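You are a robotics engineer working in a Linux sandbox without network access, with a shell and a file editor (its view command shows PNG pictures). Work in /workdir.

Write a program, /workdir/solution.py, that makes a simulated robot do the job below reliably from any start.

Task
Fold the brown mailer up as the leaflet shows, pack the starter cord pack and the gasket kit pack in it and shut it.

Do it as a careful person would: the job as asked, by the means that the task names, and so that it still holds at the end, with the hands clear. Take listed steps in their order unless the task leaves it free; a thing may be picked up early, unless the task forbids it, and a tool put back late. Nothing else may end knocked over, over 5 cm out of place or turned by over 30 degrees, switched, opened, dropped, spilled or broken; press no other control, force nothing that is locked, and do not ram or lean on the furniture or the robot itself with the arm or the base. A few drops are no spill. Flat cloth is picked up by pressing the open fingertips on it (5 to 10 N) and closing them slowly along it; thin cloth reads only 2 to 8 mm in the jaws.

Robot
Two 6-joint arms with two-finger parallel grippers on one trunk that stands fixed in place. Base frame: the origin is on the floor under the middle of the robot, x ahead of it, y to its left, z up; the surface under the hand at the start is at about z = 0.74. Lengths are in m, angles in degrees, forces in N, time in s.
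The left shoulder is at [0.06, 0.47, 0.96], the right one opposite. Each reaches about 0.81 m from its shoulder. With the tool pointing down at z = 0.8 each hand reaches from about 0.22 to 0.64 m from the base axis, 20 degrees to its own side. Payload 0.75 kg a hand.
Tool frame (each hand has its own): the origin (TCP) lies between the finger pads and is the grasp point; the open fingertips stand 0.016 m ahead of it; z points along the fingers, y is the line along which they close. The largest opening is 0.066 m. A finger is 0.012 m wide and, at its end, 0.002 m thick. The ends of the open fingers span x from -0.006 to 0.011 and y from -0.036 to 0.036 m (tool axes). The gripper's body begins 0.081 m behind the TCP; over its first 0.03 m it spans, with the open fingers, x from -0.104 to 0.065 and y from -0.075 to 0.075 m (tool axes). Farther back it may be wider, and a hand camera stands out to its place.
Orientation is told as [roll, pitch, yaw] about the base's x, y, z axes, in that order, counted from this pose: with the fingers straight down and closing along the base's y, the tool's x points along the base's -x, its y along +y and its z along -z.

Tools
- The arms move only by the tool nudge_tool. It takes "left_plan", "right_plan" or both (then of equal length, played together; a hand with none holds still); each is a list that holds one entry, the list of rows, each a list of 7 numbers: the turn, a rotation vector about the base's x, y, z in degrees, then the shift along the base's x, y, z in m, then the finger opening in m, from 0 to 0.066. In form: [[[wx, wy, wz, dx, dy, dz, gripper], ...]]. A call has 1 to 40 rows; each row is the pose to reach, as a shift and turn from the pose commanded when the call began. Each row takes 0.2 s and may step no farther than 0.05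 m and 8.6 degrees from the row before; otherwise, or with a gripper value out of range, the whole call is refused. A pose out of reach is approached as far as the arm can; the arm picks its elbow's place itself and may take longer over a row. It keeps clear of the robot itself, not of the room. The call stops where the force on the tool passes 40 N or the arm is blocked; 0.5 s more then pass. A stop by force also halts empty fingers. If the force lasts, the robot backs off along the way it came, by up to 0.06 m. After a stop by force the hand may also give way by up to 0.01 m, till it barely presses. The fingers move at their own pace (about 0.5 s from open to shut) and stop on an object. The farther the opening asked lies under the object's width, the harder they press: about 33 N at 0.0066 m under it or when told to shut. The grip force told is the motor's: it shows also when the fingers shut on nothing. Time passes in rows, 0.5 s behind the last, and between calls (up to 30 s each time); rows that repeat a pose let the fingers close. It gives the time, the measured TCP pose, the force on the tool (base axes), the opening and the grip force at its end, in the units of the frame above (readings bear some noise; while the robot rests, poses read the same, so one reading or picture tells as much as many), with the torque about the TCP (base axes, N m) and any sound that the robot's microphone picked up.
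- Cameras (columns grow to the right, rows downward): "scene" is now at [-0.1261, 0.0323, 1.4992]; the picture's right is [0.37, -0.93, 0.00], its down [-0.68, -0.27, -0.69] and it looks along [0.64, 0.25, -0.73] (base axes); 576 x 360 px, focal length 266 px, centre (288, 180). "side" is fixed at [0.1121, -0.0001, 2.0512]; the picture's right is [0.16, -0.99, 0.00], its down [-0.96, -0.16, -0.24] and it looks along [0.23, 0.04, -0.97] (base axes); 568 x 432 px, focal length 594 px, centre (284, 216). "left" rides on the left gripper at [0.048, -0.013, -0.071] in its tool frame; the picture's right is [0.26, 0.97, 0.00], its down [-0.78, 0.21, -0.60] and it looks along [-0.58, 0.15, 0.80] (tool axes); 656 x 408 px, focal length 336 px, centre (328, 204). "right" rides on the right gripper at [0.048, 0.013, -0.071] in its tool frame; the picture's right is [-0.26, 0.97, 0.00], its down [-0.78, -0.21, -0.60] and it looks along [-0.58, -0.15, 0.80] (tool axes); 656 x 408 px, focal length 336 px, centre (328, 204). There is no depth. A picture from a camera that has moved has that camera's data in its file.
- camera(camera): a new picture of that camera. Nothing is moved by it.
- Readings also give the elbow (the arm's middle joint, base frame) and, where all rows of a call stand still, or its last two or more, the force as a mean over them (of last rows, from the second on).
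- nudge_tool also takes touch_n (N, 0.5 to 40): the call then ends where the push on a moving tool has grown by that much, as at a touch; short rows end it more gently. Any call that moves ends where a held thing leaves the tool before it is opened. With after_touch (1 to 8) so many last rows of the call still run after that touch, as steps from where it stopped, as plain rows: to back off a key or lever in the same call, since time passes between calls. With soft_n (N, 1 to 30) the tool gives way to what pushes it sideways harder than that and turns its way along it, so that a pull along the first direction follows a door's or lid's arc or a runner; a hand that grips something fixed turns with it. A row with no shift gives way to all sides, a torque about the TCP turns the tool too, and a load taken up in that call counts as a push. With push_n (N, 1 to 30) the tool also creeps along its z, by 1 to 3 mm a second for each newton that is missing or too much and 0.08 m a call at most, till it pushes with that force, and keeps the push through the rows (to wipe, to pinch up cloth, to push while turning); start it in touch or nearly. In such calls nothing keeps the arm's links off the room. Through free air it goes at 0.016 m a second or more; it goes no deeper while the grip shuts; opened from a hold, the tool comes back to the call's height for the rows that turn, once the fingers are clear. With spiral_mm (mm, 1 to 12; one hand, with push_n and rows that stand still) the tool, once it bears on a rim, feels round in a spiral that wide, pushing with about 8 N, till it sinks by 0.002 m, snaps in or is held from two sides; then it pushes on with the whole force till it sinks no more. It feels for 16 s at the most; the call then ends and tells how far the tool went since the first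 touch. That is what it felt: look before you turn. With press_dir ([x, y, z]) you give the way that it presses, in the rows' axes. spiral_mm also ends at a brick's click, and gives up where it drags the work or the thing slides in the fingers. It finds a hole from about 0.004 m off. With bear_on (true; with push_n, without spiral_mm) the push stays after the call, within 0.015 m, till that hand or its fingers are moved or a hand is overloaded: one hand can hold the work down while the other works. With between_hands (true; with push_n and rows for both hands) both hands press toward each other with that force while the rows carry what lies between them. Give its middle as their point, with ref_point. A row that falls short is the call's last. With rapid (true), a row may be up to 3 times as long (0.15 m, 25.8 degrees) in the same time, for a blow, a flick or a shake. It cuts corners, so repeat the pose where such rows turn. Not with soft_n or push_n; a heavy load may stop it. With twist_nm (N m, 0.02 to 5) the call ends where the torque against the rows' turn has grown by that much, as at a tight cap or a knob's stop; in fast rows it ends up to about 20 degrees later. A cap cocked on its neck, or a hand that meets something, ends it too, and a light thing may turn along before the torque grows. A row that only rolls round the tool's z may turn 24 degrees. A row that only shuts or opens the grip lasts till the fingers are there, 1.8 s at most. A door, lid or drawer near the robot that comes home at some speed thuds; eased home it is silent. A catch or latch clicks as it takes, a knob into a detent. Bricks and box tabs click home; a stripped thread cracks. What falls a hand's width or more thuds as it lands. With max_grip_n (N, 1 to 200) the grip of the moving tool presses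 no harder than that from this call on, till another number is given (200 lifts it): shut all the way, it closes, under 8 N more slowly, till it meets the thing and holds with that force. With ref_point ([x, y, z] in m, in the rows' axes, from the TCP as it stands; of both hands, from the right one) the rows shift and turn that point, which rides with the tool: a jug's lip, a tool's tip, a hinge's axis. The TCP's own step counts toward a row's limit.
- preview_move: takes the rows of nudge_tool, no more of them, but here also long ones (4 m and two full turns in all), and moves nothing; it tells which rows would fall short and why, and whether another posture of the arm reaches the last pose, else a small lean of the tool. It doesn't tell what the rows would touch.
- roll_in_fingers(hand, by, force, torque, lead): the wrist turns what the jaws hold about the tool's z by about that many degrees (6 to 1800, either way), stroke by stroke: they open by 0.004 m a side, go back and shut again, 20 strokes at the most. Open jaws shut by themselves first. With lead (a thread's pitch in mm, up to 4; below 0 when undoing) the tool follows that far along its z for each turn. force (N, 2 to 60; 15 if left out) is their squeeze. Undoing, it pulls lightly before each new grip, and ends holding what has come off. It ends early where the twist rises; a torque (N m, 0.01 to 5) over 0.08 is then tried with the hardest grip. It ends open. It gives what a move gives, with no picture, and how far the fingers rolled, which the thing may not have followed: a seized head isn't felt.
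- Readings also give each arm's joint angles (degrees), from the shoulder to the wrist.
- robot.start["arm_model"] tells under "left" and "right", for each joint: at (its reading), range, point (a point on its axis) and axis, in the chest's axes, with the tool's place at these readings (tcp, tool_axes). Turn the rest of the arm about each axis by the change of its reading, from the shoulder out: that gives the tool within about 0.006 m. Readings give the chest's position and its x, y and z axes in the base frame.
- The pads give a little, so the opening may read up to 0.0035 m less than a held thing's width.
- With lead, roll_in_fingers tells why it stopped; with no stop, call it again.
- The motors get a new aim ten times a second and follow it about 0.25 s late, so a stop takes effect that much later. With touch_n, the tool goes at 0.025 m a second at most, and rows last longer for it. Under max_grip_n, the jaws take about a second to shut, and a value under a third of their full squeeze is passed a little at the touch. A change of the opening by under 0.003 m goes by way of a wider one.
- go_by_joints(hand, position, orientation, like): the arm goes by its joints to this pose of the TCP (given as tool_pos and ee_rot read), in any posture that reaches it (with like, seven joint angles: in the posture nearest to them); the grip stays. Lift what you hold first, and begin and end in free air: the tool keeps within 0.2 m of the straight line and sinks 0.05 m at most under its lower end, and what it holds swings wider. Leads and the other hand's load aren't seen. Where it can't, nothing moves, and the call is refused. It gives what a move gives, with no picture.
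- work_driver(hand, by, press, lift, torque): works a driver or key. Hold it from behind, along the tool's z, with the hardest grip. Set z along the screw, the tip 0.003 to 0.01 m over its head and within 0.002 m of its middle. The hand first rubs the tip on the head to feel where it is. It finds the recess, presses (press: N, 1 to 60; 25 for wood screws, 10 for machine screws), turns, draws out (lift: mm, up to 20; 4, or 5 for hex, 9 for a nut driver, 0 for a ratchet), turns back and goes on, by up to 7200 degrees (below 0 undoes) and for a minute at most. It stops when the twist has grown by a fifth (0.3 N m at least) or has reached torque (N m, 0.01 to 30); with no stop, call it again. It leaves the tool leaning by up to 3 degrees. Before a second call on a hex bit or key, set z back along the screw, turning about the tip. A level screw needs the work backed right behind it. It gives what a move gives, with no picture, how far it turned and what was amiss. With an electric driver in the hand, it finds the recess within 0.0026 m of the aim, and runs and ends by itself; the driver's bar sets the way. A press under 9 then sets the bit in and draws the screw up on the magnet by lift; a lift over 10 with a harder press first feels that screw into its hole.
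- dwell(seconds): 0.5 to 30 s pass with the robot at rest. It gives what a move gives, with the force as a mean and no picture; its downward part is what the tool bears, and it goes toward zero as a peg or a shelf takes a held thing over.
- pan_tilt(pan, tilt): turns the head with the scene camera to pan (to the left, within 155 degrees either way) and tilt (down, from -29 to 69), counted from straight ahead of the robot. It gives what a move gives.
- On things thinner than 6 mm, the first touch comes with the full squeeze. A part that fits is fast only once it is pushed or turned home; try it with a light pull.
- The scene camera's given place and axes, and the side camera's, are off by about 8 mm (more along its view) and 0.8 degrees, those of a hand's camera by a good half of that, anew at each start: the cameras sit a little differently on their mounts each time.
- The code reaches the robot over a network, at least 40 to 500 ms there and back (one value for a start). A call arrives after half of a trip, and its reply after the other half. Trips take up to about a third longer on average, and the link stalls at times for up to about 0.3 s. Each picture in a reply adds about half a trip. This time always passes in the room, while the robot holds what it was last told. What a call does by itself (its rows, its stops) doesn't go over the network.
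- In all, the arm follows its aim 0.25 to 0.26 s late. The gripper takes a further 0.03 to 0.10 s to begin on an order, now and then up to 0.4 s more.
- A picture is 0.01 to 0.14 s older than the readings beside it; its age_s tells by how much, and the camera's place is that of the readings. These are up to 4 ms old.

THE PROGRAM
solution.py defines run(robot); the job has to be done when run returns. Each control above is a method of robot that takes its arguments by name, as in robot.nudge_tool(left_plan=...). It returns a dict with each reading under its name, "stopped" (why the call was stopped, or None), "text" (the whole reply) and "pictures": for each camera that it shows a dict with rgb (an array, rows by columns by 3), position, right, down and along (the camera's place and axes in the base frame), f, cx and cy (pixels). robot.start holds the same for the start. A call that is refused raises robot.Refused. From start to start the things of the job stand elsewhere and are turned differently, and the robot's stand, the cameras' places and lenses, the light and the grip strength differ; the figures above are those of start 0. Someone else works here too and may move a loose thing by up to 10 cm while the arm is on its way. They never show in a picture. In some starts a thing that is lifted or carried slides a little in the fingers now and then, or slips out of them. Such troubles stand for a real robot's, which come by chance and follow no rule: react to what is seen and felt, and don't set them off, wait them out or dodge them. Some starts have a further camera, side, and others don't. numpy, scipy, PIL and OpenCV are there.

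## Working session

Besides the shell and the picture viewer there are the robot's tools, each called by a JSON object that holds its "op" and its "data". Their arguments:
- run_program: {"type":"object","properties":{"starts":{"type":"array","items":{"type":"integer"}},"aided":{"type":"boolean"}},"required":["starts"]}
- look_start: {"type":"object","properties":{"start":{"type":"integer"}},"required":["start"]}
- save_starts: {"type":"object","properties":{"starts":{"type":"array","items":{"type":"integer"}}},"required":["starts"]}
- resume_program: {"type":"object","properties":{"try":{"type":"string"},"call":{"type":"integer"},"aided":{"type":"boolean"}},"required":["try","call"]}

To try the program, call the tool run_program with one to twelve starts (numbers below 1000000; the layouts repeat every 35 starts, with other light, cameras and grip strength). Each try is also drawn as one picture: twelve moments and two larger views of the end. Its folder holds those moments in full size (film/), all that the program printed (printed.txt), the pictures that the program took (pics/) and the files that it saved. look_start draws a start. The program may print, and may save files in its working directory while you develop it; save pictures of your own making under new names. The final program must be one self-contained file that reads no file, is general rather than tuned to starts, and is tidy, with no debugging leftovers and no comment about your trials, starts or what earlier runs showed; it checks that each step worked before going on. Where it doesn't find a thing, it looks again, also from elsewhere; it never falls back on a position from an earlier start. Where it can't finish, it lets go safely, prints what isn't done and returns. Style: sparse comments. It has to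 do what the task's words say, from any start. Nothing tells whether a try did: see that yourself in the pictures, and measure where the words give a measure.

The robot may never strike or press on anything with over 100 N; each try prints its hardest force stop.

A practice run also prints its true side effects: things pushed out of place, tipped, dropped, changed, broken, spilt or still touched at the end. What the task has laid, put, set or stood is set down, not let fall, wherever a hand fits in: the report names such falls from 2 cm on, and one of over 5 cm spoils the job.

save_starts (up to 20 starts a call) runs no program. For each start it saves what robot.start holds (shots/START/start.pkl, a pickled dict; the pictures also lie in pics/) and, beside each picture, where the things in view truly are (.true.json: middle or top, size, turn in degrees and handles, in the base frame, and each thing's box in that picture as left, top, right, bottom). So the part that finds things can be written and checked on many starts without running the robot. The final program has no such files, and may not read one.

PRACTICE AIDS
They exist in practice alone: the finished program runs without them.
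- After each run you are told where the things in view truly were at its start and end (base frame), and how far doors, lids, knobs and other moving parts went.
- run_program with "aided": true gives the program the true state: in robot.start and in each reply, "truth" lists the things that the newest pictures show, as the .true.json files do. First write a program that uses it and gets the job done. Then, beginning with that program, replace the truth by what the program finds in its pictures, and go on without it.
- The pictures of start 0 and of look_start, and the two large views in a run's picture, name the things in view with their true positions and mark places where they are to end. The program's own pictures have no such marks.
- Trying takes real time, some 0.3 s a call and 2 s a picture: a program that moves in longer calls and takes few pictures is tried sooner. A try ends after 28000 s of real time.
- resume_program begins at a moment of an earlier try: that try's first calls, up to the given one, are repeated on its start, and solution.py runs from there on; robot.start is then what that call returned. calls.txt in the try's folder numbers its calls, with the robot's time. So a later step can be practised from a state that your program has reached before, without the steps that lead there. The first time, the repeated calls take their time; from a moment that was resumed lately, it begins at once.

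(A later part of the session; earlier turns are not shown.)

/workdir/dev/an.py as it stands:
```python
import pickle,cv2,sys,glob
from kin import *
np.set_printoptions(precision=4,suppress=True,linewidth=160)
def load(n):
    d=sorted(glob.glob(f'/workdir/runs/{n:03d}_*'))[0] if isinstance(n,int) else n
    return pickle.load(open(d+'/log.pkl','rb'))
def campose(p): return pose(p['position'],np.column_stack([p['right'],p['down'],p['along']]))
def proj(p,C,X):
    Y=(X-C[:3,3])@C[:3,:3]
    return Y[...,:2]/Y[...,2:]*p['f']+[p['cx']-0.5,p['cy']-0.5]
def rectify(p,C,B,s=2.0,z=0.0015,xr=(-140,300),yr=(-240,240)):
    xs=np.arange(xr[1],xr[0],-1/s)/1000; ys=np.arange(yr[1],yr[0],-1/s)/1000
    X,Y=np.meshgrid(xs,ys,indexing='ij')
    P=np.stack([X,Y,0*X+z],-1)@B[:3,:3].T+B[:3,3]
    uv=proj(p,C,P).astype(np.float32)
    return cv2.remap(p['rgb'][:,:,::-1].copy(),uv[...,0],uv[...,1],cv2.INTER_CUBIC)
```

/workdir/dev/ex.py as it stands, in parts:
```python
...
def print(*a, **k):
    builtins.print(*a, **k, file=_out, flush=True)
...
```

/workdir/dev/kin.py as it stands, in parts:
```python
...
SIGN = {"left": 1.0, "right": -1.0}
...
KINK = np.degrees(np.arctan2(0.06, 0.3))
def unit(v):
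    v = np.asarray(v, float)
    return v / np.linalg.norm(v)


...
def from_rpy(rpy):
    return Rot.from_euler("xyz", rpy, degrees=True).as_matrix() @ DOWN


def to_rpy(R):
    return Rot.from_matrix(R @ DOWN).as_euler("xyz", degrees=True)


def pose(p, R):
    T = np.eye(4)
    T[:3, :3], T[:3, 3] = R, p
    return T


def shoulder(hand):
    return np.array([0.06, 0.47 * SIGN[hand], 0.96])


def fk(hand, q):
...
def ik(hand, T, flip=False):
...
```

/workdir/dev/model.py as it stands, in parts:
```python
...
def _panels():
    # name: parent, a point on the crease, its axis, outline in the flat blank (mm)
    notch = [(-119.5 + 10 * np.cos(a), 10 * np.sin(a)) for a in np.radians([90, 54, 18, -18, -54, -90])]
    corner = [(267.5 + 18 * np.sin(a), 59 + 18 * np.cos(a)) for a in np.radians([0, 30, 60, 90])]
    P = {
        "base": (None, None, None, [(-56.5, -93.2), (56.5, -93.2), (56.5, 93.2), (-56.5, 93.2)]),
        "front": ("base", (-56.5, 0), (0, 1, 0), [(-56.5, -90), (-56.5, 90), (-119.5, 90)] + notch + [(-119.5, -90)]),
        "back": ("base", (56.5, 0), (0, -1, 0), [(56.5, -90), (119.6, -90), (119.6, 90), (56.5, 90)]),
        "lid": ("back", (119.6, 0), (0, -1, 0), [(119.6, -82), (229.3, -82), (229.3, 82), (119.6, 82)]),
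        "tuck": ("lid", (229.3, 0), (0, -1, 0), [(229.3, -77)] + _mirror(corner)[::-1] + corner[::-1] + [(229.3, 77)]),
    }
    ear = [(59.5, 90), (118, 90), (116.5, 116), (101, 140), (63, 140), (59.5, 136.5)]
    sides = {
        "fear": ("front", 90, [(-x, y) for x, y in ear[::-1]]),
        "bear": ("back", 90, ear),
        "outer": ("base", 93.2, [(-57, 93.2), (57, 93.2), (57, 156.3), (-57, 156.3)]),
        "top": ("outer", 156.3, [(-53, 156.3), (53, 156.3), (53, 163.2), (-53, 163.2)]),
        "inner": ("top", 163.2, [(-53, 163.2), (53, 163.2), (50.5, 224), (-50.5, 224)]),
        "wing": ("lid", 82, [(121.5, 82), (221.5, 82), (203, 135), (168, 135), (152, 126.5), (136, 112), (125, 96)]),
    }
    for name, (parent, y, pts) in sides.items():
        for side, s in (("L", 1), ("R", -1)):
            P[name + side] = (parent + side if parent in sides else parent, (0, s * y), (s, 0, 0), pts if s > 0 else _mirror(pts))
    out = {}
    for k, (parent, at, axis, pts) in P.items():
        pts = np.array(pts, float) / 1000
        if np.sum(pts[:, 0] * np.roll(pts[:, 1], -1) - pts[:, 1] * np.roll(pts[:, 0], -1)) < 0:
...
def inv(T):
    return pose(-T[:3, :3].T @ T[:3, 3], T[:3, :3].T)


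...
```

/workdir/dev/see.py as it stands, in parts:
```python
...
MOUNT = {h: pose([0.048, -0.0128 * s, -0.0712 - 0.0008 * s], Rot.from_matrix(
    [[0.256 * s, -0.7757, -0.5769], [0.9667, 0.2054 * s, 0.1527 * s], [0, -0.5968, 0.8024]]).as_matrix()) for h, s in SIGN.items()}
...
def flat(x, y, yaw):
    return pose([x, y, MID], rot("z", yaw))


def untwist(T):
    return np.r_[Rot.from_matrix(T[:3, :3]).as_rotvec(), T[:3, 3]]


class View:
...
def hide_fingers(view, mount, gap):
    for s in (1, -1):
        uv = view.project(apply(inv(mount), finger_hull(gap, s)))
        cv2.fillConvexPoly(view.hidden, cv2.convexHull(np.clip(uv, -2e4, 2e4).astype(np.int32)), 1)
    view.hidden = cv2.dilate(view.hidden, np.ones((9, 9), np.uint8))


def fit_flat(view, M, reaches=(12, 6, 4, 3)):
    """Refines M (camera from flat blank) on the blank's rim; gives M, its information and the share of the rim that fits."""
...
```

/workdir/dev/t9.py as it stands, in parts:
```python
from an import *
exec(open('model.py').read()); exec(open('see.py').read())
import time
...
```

View /tmp/m.png

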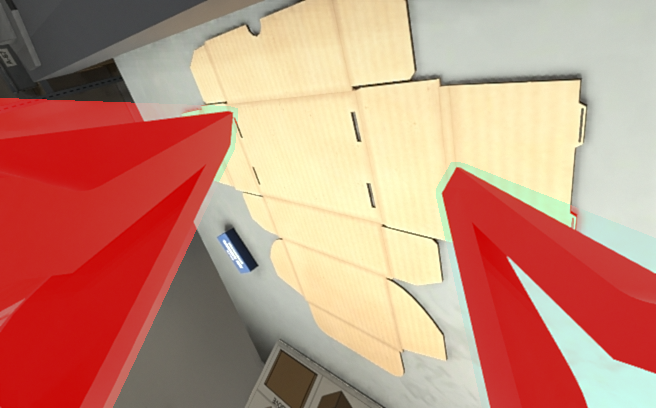

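```bash
cd /workdir/dev && python3 - <<'E'
s=open('model.py').read()
s=s.replace("ear = [(59.5, 90), (118, 90), (116.5, 116), (101, 140), (63, 140), (59.5, 136.5)]","ear = [(59.5, 90), (117.3, 90), (115.5, 116), (101, 141.5), (62.8, 141.5), (59.5, 138)]")
s=s.replace("[(-57, 93.2), (57, 93.2), (57, 156.3), (-57, 156.3)]","[(-57.5, 93.2), (57.5, 93.2), (57.5, 156.3), (-57.5, 156.3)]")
s=s.replace("[(-53, 156.3), (53, 156.3), (53, 163.2), (-53, 163.2)]","[(-53.4, 156.3), (53.4, 156.3), (53.4, 163.2), (-53.4, 163.2)]")
s=s.replace("[(-53, 163.2), (53, 163.2), (50.5, 224), (-50.5, 224)]","[(-53.4, 163.2), (53.4, 163.2), (50.5, 223.4), (-50.5, 223.4)]")
s=s.replace("(267.5 + 18 * np.sin(a), 59 + 18 * np.cos(a))","(263.5 + 22 * np.sin(a), 55 + 22 * np.cos(a))").replace("[0, 30, 60, 90]","[0, 22.5, 45, 67.5, 90]")
s=s.replace("(152, 126.5)","(152, 125.7)")
open('model.py','w').write(s)
E
cat > arm.py <<'E'
import pickle
HANDS = ("left", "right")
OPEN = 0.066
STICK = np.array([0.15, 1.02, 0.48, 0.17, 0.24, 0.21])
LIMITS = np.array([(-170, 170), (-100, 68), (20, 175), (-170, 170), (8, 122), (-172, 172)])


class Failed(Exception):
    pass


def between(A, B, t):
    turn = Rot.from_matrix(B[:3, :3] @ A[:3, :3].T).as_rotvec()
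    return pose(A[:3, 3] + t * (B[:3, 3] - A[:3, 3]), Rot.from_rotvec(t * turn).as_matrix() @ A[:3, :3])


def apart(A, B):
    return np.linalg.norm(B[:3, 3] - A[:3, 3]), np.degrees(Rot.from_matrix(B[:3, :3] @ A[:3, :3].T).magnitude())


def shift(T, d):
    return pose(T[:3, 3] + d, T[:3, :3])


def tool(z, y):
    z = unit(z)
    y = unit(np.asarray(y, float) - np.dot(y, z) * z)
    return np.column_stack([np.cross(y, z), y, z])


def sag(q):
    """Degrees by which gravity bends the shoulder and the elbow beyond their command."""
    up, fore = np.sin(np.radians([q[1] + KINK, q[1] + q[2]]))
    return np.array([0, 0.95 * up + 0.35 * fore, 0.33 * fore, 0, 0, 0])


class Arm:
    """One arm: its calibration, and the command that the robot holds for it."""

    def __init__(self, name):
        self.name, self.sign = name, SIGN[name]
        self.errors = np.zeros(12)
        self.mount = MOUNT[name]
        self.stick, self.bias = STICK.copy(), np.zeros(6)
        self.grip = OPEN
        self.cmd = self.aim = self.q = None

    def stand(self, errors=None):
        e, c = self.errors if errors is None else errors, shoulder(self.name)
        R = Rot.from_rotvec(e[6:9]).as_matrix()
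        return pose(c - R @ c + e[9:12], R)

    def true(self, q, errors=None):
        e = self.errors if errors is None else errors
        return self.stand(e) @ fk(self.name, q + e[:6])[0]

    def joints_for(self, T):
        q = ik(self.name, inv(self.stand()) @ T)
        return None if q is None else q - self.errors[:6]

    def reaches(self, T):
        q = self.joints_for(T)
        return q is not None and bool(np.all((q > LIMITS[:, 0]) & (q < LIMITS[:, 1])))

    @property
    def at(self):
        return self.true(self.q)


class Rig:
    def __init__(self, robot):
        self.robot = robot
        self.arms = {h: Arm(h) for h in HANDS}
        self.mem = {}
        self.log = []
        self.note(robot.start)
        for h, a in self.arms.items():
            a.cmd, a.aim = self.told(h), a.at
        self.log = []
        if self.r["time"] > 0:
            import glob
            for f in sorted(glob.glob("/workdir/runs/*/lite.pkl"), reverse=True):
                L = pickle.load(open(f, "rb"))
                hit = [i for i, e in enumerate(L) if e["time"] == self.r["time"] and all(e[h + "_tool_pos"] == self.r[h + "_tool_pos"] for h in HANDS)]
                if hit:
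                    k = hit[0]
                    self.log = L[:k + 1]
                    arms, self.mem = pickle.loads(L[k]["state"])
                    for h in HANDS:
                        self.arms[h].__dict__.update(arms[h])
                    print("resumed", f, k + 1)
                    break
            else:
                print("NO RESUME STATE")

    def snap(self):
        if self.log:
            self.log[-1]["state"] = pickle.dumps(({h: a.__dict__ for h, a in self.arms.items()}, self.mem))

    def save(self):
        self.snap()
        pickle.dump(self.log, open("log.pkl", "wb"))
        pickle.dump([{k: v for k, v in e.items() if k not in ("pictures", "cam")} for e in self.log], open("lite.pkl", "wb"))

    def told(self, h):
        return pose(self.r[h + "_tool_pos"], from_rpy(self.r[h + "_ee_rot"]))

    def note(self, reply):
        self.r = reply
        self.log.append(dict(reply))
        for h, a in self.arms.items():
            read, q = np.delete(reply[h + "_joint angles"], 2), ik(h, self.told(h))
            a.q = q if q is not None and np.abs(q - read).max() < 0.7 else read
        return reply

    def gap(self, h):
        return self.r[h + "_finger_gap"]

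    def look(self, camera, tag=""):
        self.snap()
        r = self.robot.camera(camera=camera)
        self.log.append(dict(self.r, **{k: v for k, v in r.items() if k in ("pictures", "truth")}, tag=tag, cam=camera, time=self.r["time"] + 1e-3))
        self.r = dict(self.r, truth=r.get("truth"))
        view = View(r["pictures"][camera])
        if camera in HANDS:
            hide_fingers(view, self.arms[camera].mount, self.gap(camera))
        return view

    def head(self, pan, tilt):
        self.snap()
        self.note(self.robot.pan_tilt(pan=float(pan), tilt=float(tilt)))

    def jump(self, h, T):
        self.snap()
        a = self.arms[h]
        q = a.joints_for(T)
        C = fk(h, q)[0]
        self.note(self.robot.go_by_joints(hand=h, position=C[:3, 3].tolist(), orientation=to_rpy(C[:3, :3]).tolist(), like=np.insert(q, 2, 0.0).tolist()))
        a.cmd, a.aim = C, T

    def commands(self, h, poses, exact):
        """The poses to command so that the true tool follows the given ones in spite of friction and sag."""
        a, out = self.arms[h], []
        last, way = a.q, np.zeros(6)
        for T in poses:
            q = a.joints_for(T)
            if q is None:
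                raise Failed(f"the {h} hand can't reach {np.round(T[:3, 3], 3)}")
            way = np.clip(way + (q - last) / 0.06, -1, 1)
            last = q
            out.append(fk(h, q + exact * way * a.stick - sag(q) - a.bias)[0])
        return out

    def move(self, step=0.03, turn=7.0, hold=0, grip=None, exact=1.0, by_joints=False, **options):
        """Takes the true tools through the poses given as left= and right=; further options go to nudge_tool."""
        ways = {h: options.pop(h) for h in HANDS if h in options}
        ways = {h: [w] if isinstance(w, np.ndarray) else list(w) for h, w in ways.items()}
        poses = {h: [self.arms[h].aim] for h in ways}
        for k in range(len(next(iter(ways.values())))):
            ends = {h: (poses[h][-1], w[k]) for h, w in ways.items()}
            n = max(1, int(np.ceil(max(max(d / step, t / turn) for d, t in (apart(*e) for e in ends.values())) - 1e-6)))
            for h, (A, B) in ends.items():
                a = self.arms[h]
                if by_joints:
                    qa, qb = a.joints_for(A), a.joints_for(B)
                    poses[h] += [a.true(qa + (qb - qa) * (i + 1) / n) for i in range(n)]
                else:
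                    poses[h] += [between(A, B, (i + 1) / n) for i in range(n)]
        poses = {h: p[1:] + p[-1:] * hold for h, p in poses.items()}
        wanted = {h: [self.arms[h].cmd] + self.commands(h, p, exact) for h, p in poses.items()}
        rows = []
        for i in range(len(next(iter(poses.values())))):
            n = int(max(max(d / 0.049, t / 8.4) for d, t in (apart(c[i], c[i + 1]) for c in wanted.values()))) + 1
            rows += [{h: (between(c[i], c[i + 1], (k + 1) / n), poses[h][i]) for h, c in wanted.items()} for k in range(n)]
        for h, g in (grip or {}).items():
            self.arms[h].grip = g
        for i in range(0, len(rows), 40):
            if self.send(rows[i:i + 40], options):
                return self.r["stopped"]

    def send(self, rows, options):
        self.snap()
        plans = {}
        for h in rows[0]:
            a = self.arms[h]
            plans[h + "_plan"] = [[[*np.degrees(Rot.from_matrix(r[h][0][:3, :3] @ a.cmd[:3, :3].T).as_rotvec()).tolist(),
                                    *(r[h][0][:3, 3] - a.cmd[:3, 3]).tolist(), float(a.grip)] for r in rows]]
        stopped = self.note(self.robot.nudge_tool(**plans, **options))["stopped"]
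        if stopped:
            print("STOP", stopped[:110])
        for h in rows[0]:
            a = self.arms[h]
            a.cmd, a.aim = (self.told(h), a.at) if stopped or "push_n" in options or "soft_n" in options else rows[-1][h]
        return stopped


def calibrate(arms, sights, blank):
    """Fits each arm's joint offsets and stand, and the blank's place, to sights of (hand, joints, M, information)."""
    spread = np.r_[3, 2, 3, 8, 3, 5, [0.006] * 3, [0.005] * 3]
    slack = np.diag([0.0012] * 3 + [0.0004] * 3) ** 2
    roots = [np.linalg.cholesky(np.linalg.inv(np.linalg.inv(info + 1e-3 * np.eye(6)) + slack)).T for _, _, _, info in sights]

    def misses(x):
        B = flat(*x[24:])
        return [L @ untwist(M @ inv(B) @ arms[h].true(q, x[12 * HANDS.index(h):][:12]) @ arms[h].mount) for (h, q, M, _), L in zip(sights, roots)]

    def cost(x):
        return np.concatenate([m / (1 + m @ m / 40) ** 0.25 for m in misses(x)] + [x[:24] / np.tile(spread, 2), (x[24:] - blank) / [0.05, 0.05, 10]])

    x = least_squares(cost, np.r_[arms["left"].errors, arms["right"].errors, blank], x_scale=np.r_[spread, spread, 0.01, 0.01, 2]).x
    for i, h in enumerate(HANDS):
        arms[h].errors = x[12 * i:12 * i + 12]
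    return x[24:], np.array([np.linalg.norm(m) for m in misses(x)])
E
cat > t10.py <<'E'
from an import *
for f in ('model.py','see.py','arm.py'): exec(open(f).read())
import time
O=pickle.load(open('/tmp/obs.pkl','rb'))
for d in ['../runs/009_start4','../runs/009_start2']:
    arms={h:Arm(h) for h in HANDS}; S={}
    for h in HANDS:
        arms[h].mount=O[d,h][0][1]; B=O[d,h][0][2]; S[h]=[]
        for e,m,B,b in O[d,h]:
            if b[2]<0.6: continue
            v=View(e['pictures'][h]); hide_fingers(v,m,0.066); M,info,sh,g=fit_flat(v,b[0],(4,3))
            S[h].append((h,ik(h,pose(e[h+'_tool_pos'],from_rpy(e[h+'_ee_rot']))),M,info))
    b0=np.r_[B[:2,3],np.degrees(np.arctan2(B[1,0],B[0,0]))]
    for n in (22,4,6):
        for a in arms.values(): a.errors=np.zeros(12)
        t=time.time(); bl,ms=calibrate(arms,S['left'][:n]+S['right'][:n],b0); t=time.time()-t
        print(d,n,'blank',(bl-b0).round(4),'miss',np.percentile(ms,[50,90,100]).round(1),'t',round(t,2))
        for h in HANDS:
            er=np.array([(inv(flat(*bl))@arms[h].true(q))[:3,3]-(inv(M)@inv(arms[h].mount))[:3,3] for _,q,M,_ in S[h]])*1000
            print('   ',h,arms[h].errors[:6].round(1),np.degrees(arms[h].errors[6:9]).round(1),(arms[h].errors[9:]*1000).round(1),'tip err med',np.median(abs(er),0).round(1),'max',abs(er).max(0).round(1))
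        if n==22: pickle.dump(({h:(a.errors,a.mount) for h,a in arms.items()},bl,b0),open(f'cal_{d[-1]}.pkl','wb'))
    # sag model
    L=[e for e in load(d) if 'cam' not in e]
    for h in HANDS:
        r=[]
        for a,e in zip(L,L[1:]):
            if np.allclose(a['cmd'][h],e['cmd'][h]): continue
            q=ik(h,pose(e[h+'_tool_pos'],from_rpy(e[h+'_ee_rot']))); qc=ik(h,e['cmd'][h]); q0=ik(h,pose(a[h+'_tool_pos'],from_rpy(a[h+'_ee_rot'])))
            x=q-qc-sag(q)+STICK*np.sign(q-q0); x[abs(q-q0)<0.6]=np.nan; r.append(x)
        print(h,np.nanmedian(r,0).round(2),np.nanstd(r,0).round(2))
E
python3 t10.py
```

```text
../runs/009_start4 22 blank [ 0.0014 -0.0021 -0.5331] miss [2.4 3.6 4.1] t 9.24
    left [ 1.8  0.2  0.  -3.9 -1.7  1.9] [ 0.3 -0.3 -0. ] [-0.3 -4.8  0.1] tip err med [0.4 0.3 0.3] max [1.3 1.3 1.7]
    right [ 0.3  0.4  0.7 -2.7  0.4 -4.5] [-0.4 -0.8  0. ] [ 0.3  4.9 -0.3] tip err med [0.5 0.3 0.3] max [3.4 1.6 1.3]
../runs/009_start4 4 blank [ 0.002  -0.0036 -0.5782] miss [1.5 2.  2.2] t 1.3
    left [ 1.9  0.7 -0.5 -3.7 -1.7  1.8] [ 0.4 -0.3 -0. ] [-0.3 -3.7  1.4] tip err med [0.5 0.3 0.6] max [2.9 1.4 2.3]
    right [ 0.2  0.2  0.8 -2.7  0.4 -4.5] [-0.5 -0.8  0. ] [ 0.3  3.8 -0.2] tip err med [0.8 0.3 0.4] max [3.  1.7 1.8]
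../runs/009_start4 6 blank [ 0.0013 -0.0033 -0.5714] miss [1.8 2.1 2.2] t 2.47
    left [ 1.9  0.3 -0.1 -3.8 -1.7  1.8] [ 0.4 -0.2 -0. ] [-0.3 -4.8  1. ] tip err med [0.4 0.3 0.4] max [2.  1.2 1.9]
    right [ 0.2 -0.   1.  -2.7  0.3 -4.5] [-0.5 -0.7  0. ] [ 0.3  4.8 -0.5] tip err med [0.7 0.4 0.4] max [3.2 1.6 1.8]
left [-0.01  0.41  0.01 -0.15  0.03 -0.01] [0.1  0.21 0.25 0.19 0.24 0.25]
right [ 0.    0.32  0.08 -0.07 -0.08 -0.07] [0.12 0.16 0.22 0.22 0.2  0.21]
../runs/009_start2 22 blank [0.0029 0.0061 0.5873] miss [1.9 3.4 4. ] t 6.28
    left [-1.  -0.   0.1  1.5  0.4 -2.8] [-0.1 -0.1  0. ] [-0.3  2.7 -1.3] tip err med [0.3 0.3 0.3] max [1.6 2.1 1.7]
    right [-2.6 -0.5  0.4 10.1 -2.3 -1.9] [ 0.5  0.1 -0. ] [ 0.2 -2.7 -0.4] tip err med [0.4 0.3 0.3] max [1.2 1.7 1.2]
../runs/009_start2 4 blank [0.0039 0.0035 0.3757] miss [1.3 1.6 1.6] t 1.27
    left [-0.6  0.8 -0.8  1.5  0.3 -2.6] [-0.  -0.1  0. ] [-0.4  4.2  1.1] tip err med [0.5 0.5 0.6] max [1.9 3.8 3.1]
    right [-2.7 -0.9  0.6 10.1 -2.4 -1.8] [ 0.3  0.2 -0. ] [ 0.3 -4.2 -0.7] tip err med [0.3 0.3 0.4] max [1.6 1.6 1.4]
../runs/009_start2 6 blank [0.0023 0.005  0.4487] miss [1.6 2.4 2.7] t 2.02
    left [-0.9  0.1 -0.1  1.5  0.4 -2.7] [-0.1 -0.1  0. ] [-0.3  2.8 -0.8] tip err med [0.5 0.3 0.3] max [1.7 2.6 2. ]
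    right [-2.6 -0.9  0.8 10.1 -2.4 -1.8] [ 0.4 -0.  -0. ] [ 0.3 -2.9 -1.5] tip err med [0.2 0.5 0.4] max [1.8 1.2 1.7]
left [ 0.06  0.45 -0.01 -0.21  0.03  0.1 ] [0.13 0.27 0.25 0.19 0.21 0.3 ]
right [-0.04  0.32  0.04 -0.17  0.01  0.  ] [0.13 0.14 0.15 0.22 0.16 0.24]
```

```bash
cd /workdir/dev && ls -la && cat kin.py model.py
```

```text
total 128
drwxr-xr-x 2 agent agent 4096 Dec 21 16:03 .
drwxr-xr-x 8 agent agent 4096 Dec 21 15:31 ..
-rw-r--r-- 1 agent agent  805 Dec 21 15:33 an.py
-rw-r--r-- 1 agent agent 8875 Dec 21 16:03 arm.py
-rw-r--r-- 1 agent agent 4790 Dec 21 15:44 bot.py
-rwxr-xr-x 1 agent agent   93 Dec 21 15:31 build.sh
-rw-r--r-- 1 agent agent  857 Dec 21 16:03 cal_2.pkl
-rw-r--r-- 1 agent agent  857 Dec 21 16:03 cal_4.pkl
-rw-r--r-- 1 agent agent  896 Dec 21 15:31 e1.py
-rw-r--r-- 1 agent agent 1576 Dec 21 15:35 e2.py
-rw-r--r-- 1 agent agent 1104 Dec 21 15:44 e3.py
-rw-r--r-- 1 agent agent 1421 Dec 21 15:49 e4.py
-rw-r--r-- 1 agent agent 1623 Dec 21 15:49 ex.py
-rw-r--r-- 1 agent agent 2233 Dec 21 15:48 kin.py
-rw-r--r-- 1 agent agent 3573 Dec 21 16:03 model.py
-rw-r--r-- 1 agent agent 5829 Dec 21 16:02 see.py
-rw-r--r-- 1 agent agent  823 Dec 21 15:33 sheet.py
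-rw-r--r-- 1 agent agent  619 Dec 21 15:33 t1.py
-rw-r--r-- 1 agent agent 1855 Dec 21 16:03 t10.py
-rw-r--r-- 1 agent agent 2969 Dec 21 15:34 t2.py
-rw-r--r-- 1 agent agent 1017 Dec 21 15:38 t3.py
-rw-r--r-- 1 agent agent 1548 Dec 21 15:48 t4.py
-rw-r--r-- 1 agent agent 1005 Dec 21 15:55 t5.py
-rw-r--r-- 1 agent agent 1040 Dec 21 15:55 t6.py
-rw-r--r-- 1 agent agent 1633 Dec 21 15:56 t7.py
-rw-r--r-- 1 agent agent 3947 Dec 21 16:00 t8.py
-rw-r--r-- 1 agent agent 2229 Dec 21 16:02 t9.py
import numpy as np
from scipy.spatial.transform import Rotation as Rot

DOWN = np.diag([-1.0, 1.0, -1.0])
SIGN = {"left": 1.0, "right": -1.0}
UPPER, FORE, HAND = np.hypot(0.3, 0.06), 0.3, 0.2
KINK = np.degrees(np.arctan2(0.06, 0.3))


def unit(v):
    v = np.asarray(v, float)
    return v / np.linalg.norm(v)


def rot(axis, deg):
    axis = np.eye(3)["xyz".index(axis)] if isinstance(axis, str) else unit(axis)
    return Rot.from_rotvec(axis * np.radians(deg)).as_matrix()


def from_rpy(rpy):
    return Rot.from_euler("xyz", rpy, degrees=True).as_matrix() @ DOWN


def to_rpy(R):
    return Rot.from_matrix(R @ DOWN).as_euler("xyz", degrees=True)


def pose(p, R):
    T = np.eye(4)
    T[:3, :3], T[:3, 3] = R, p
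    return T


def shoulder(hand):
    return np.array([0.06, 0.47 * SIGN[hand], 0.96])


def fk(hand, q):
    s = -SIGN[hand]
    R1 = rot("z", s * q[0])
    R2 = R1 @ rot("y", q[1])
    e = shoulder(hand) + R2 @ [0.06, 0, 0.3]
    R3 = R2 @ rot("y", q[2])
    w = e + R3 @ [0, 0, FORE]
    R6 = R3 @ rot("z", s * q[3]) @ rot("y", q[4]) @ rot("z", s * q[5])
    return pose(w + R6 @ [0, 0, HAND], R6), e, w


def ik(hand, T, flip=False):
    s = -SIGN[hand]
    d = T[:3, 3] - HAND * T[:3, 2] - shoulder(hand)
    r, L = np.hypot(d[0], d[1]), np.linalg.norm(d)
    if L >= UPPER + FORE:
        return None
    q1 = s * np.degrees(np.arctan2(d[1], d[0]))
    a = np.degrees(np.arccos((UPPER**2 + L**2 - FORE**2) / (2 * UPPER * L)))
    b = np.degrees(np.arccos((L**2 - UPPER**2 - FORE**2) / (2 * UPPER * FORE)))
    q2 = np.degrees(np.arctan2(r, d[2])) - a - KINK
    q3 = b + KINK
    W = (rot("z", s * q1) @ rot("y", q2 + q3)).T @ T[:3, :3]
    u, v, w = Rot.from_matrix(W).as_euler("ZYZ", degrees=True)
    if flip:
        u, v, w = u - 180 * np.sign(u), -v, w - 180 * np.sign(w)
    return np.array([q1, q2, q3, s * u, v, s * w])


def jacobian(hand, q):
    s = -SIGN[hand]
    T, e, w = fk(hand, q)
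    R1 = rot("z", s * q[0])
    R3 = R1 @ rot("y", q[1] + q[2])
    axes = [np.array([0, 0, s]), R1[:, 1], R1[:, 1], s * R3[:, 2], (R3 @ rot("z", s * q[3]))[:, 1], s * T[:3, 2]]
    at = [shoulder(hand)] * 2 + [e, w, w, w]
    return np.array([[*np.cross(a, T[:3, 3] - p), *a] for a, p in zip(axes, at)]).T
import cv2

THICK = 0.003


def _mirror(pts):
    return [(x, -y) for x, y in pts[::-1]]


def _panels():
    # name: parent, a point on the crease, its axis, outline in the flat blank (mm)
    notch = [(-119.5 + 10 * np.cos(a), 10 * np.sin(a)) for a in np.radians([90, 54, 18, -18, -54, -90])]
    corner = [(263.5 + 22 * np.sin(a), 55 + 22 * np.cos(a)) for a in np.radians([0, 22.5, 45, 67.5, 90])]
    P = {
        "base": (None, None, None, [(-56.5, -93.2), (56.5, -93.2), (56.5, 93.2), (-56.5, 93.2)]),
        "front": ("base", (-56.5, 0), (0, 1, 0), [(-56.5, -90), (-56.5, 90), (-119.5, 90)] + notch + [(-119.5, -90)]),
        "back": ("base", (56.5, 0), (0, -1, 0), [(56.5, -90), (119.6, -90), (119.6, 90), (56.5, 90)]),
        "lid": ("back", (119.6, 0), (0, -1, 0), [(119.6, -82), (229.3, -82), (229.3, 82), (119.6, 82)]),
        "tuck": ("lid", (229.3, 0), (0, -1, 0), [(229.3, -77)] + _mirror(corner)[::-1] + corner[::-1] + [(229.3, 77)]),
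    }
    ear = [(59.5, 90), (117.3, 90), (115.5, 116), (101, 141.5), (62.8, 141.5), (59.5, 138)]
    sides = {
        "fear": ("front", 90, [(-x, y) for x, y in ear[::-1]]),
        "bear": ("back", 90, ear),
        "outer": ("base", 93.2, [(-57.5, 93.2), (57.5, 93.2), (57.5, 156.3), (-57.5, 156.3)]),
        "top": ("outer", 156.3, [(-53.4, 156.3), (53.4, 156.3), (53.4, 163.2), (-53.4, 163.2)]),
        "inner": ("top", 163.2, [(-53.4, 163.2), (53.4, 163.2), (50.5, 223.4), (-50.5, 223.4)]),
        "wing": ("lid", 82, [(121.5, 82), (221.5, 82), (203, 135), (168, 135), (152, 125.7), (136, 112), (125, 96)]),
    }
    for name, (parent, y, pts) in sides.items():
        for side, s in (("L", 1), ("R", -1)):
            P[name + side] = (parent + side if parent in sides else parent, (0, s * y), (s, 0, 0), pts if s > 0 else _mirror(pts))
    out = {}
    for k, (parent, at, axis, pts) in P.items():
        pts = np.array(pts, float) / 1000
        if np.sum(pts[:, 0] * np.roll(pts[:, 1], -1) - pts[:, 1] * np.roll(pts[:, 0], -1)) < 0:
            pts = pts[::-1]
        out[k] = (parent, at and np.array([*at, 0.0]) / 1000, axis, np.column_stack([pts, np.zeros(len(pts))]))
    return out


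PANELS = _panels()
SLOTS = [np.array([(x + dx, y + dy, 0) for dx, dy in ((-12, -2.3), (-12, 2.3), (12, 2.3), (12, -2.3))]) / 1000 for x in (-30, 30) for y in (-86.4, 86.4)]


def fold(angles):
    T = {"base": np.eye(4)}
    for k, (parent, at, axis, _) in PANELS.items():
        if parent:
            R = rot(axis, angles.get(k, 0.0))
            T[k] = T[parent] @ pose(at - R @ at, R)
    return T


def apply(T, X):
    return np.asarray(X) @ T[:3, :3].T + T[:3, 3]


def inv(T):
    return pose(-T[:3, :3].T @ T[:3, 3], T[:3, :3].T)


def twist(v):
    return pose(v[3:6], Rot.from_rotvec(v[:3]).as_matrix())


def rim_points(spacing=0.004):
    X, N, K = [], [], []
    polys = [(k, p[3]) for k, p in PANELS.items()]
    flat = [(p[:, :2] * 1000).astype(np.float32) for _, p in polys]
    for k, pts in polys + [("base", s) for s in SLOTS]:
        slot = any(pts is s for s in SLOTS)
        for a, b in zip(pts, np.roll(pts, -1, 0)):
            L = np.linalg.norm(b - a)
            n = np.array([b[1] - a[1], a[0] - b[0], 0]) / L
            m = max(1, int(L / spacing))
            for t in (np.arange(m) + 0.5) / m:
                x = a + t * (b - a)
                if slot or all(cv2.pointPolygonTest(f, tuple((x + d * n)[:2] * 1000), False) < 0 for f in flat for d in (0.001, 0.004)):
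                    X.append(x), N.append(n), K.append(k)
    return np.array(X), np.array(N), np.array(K)
```

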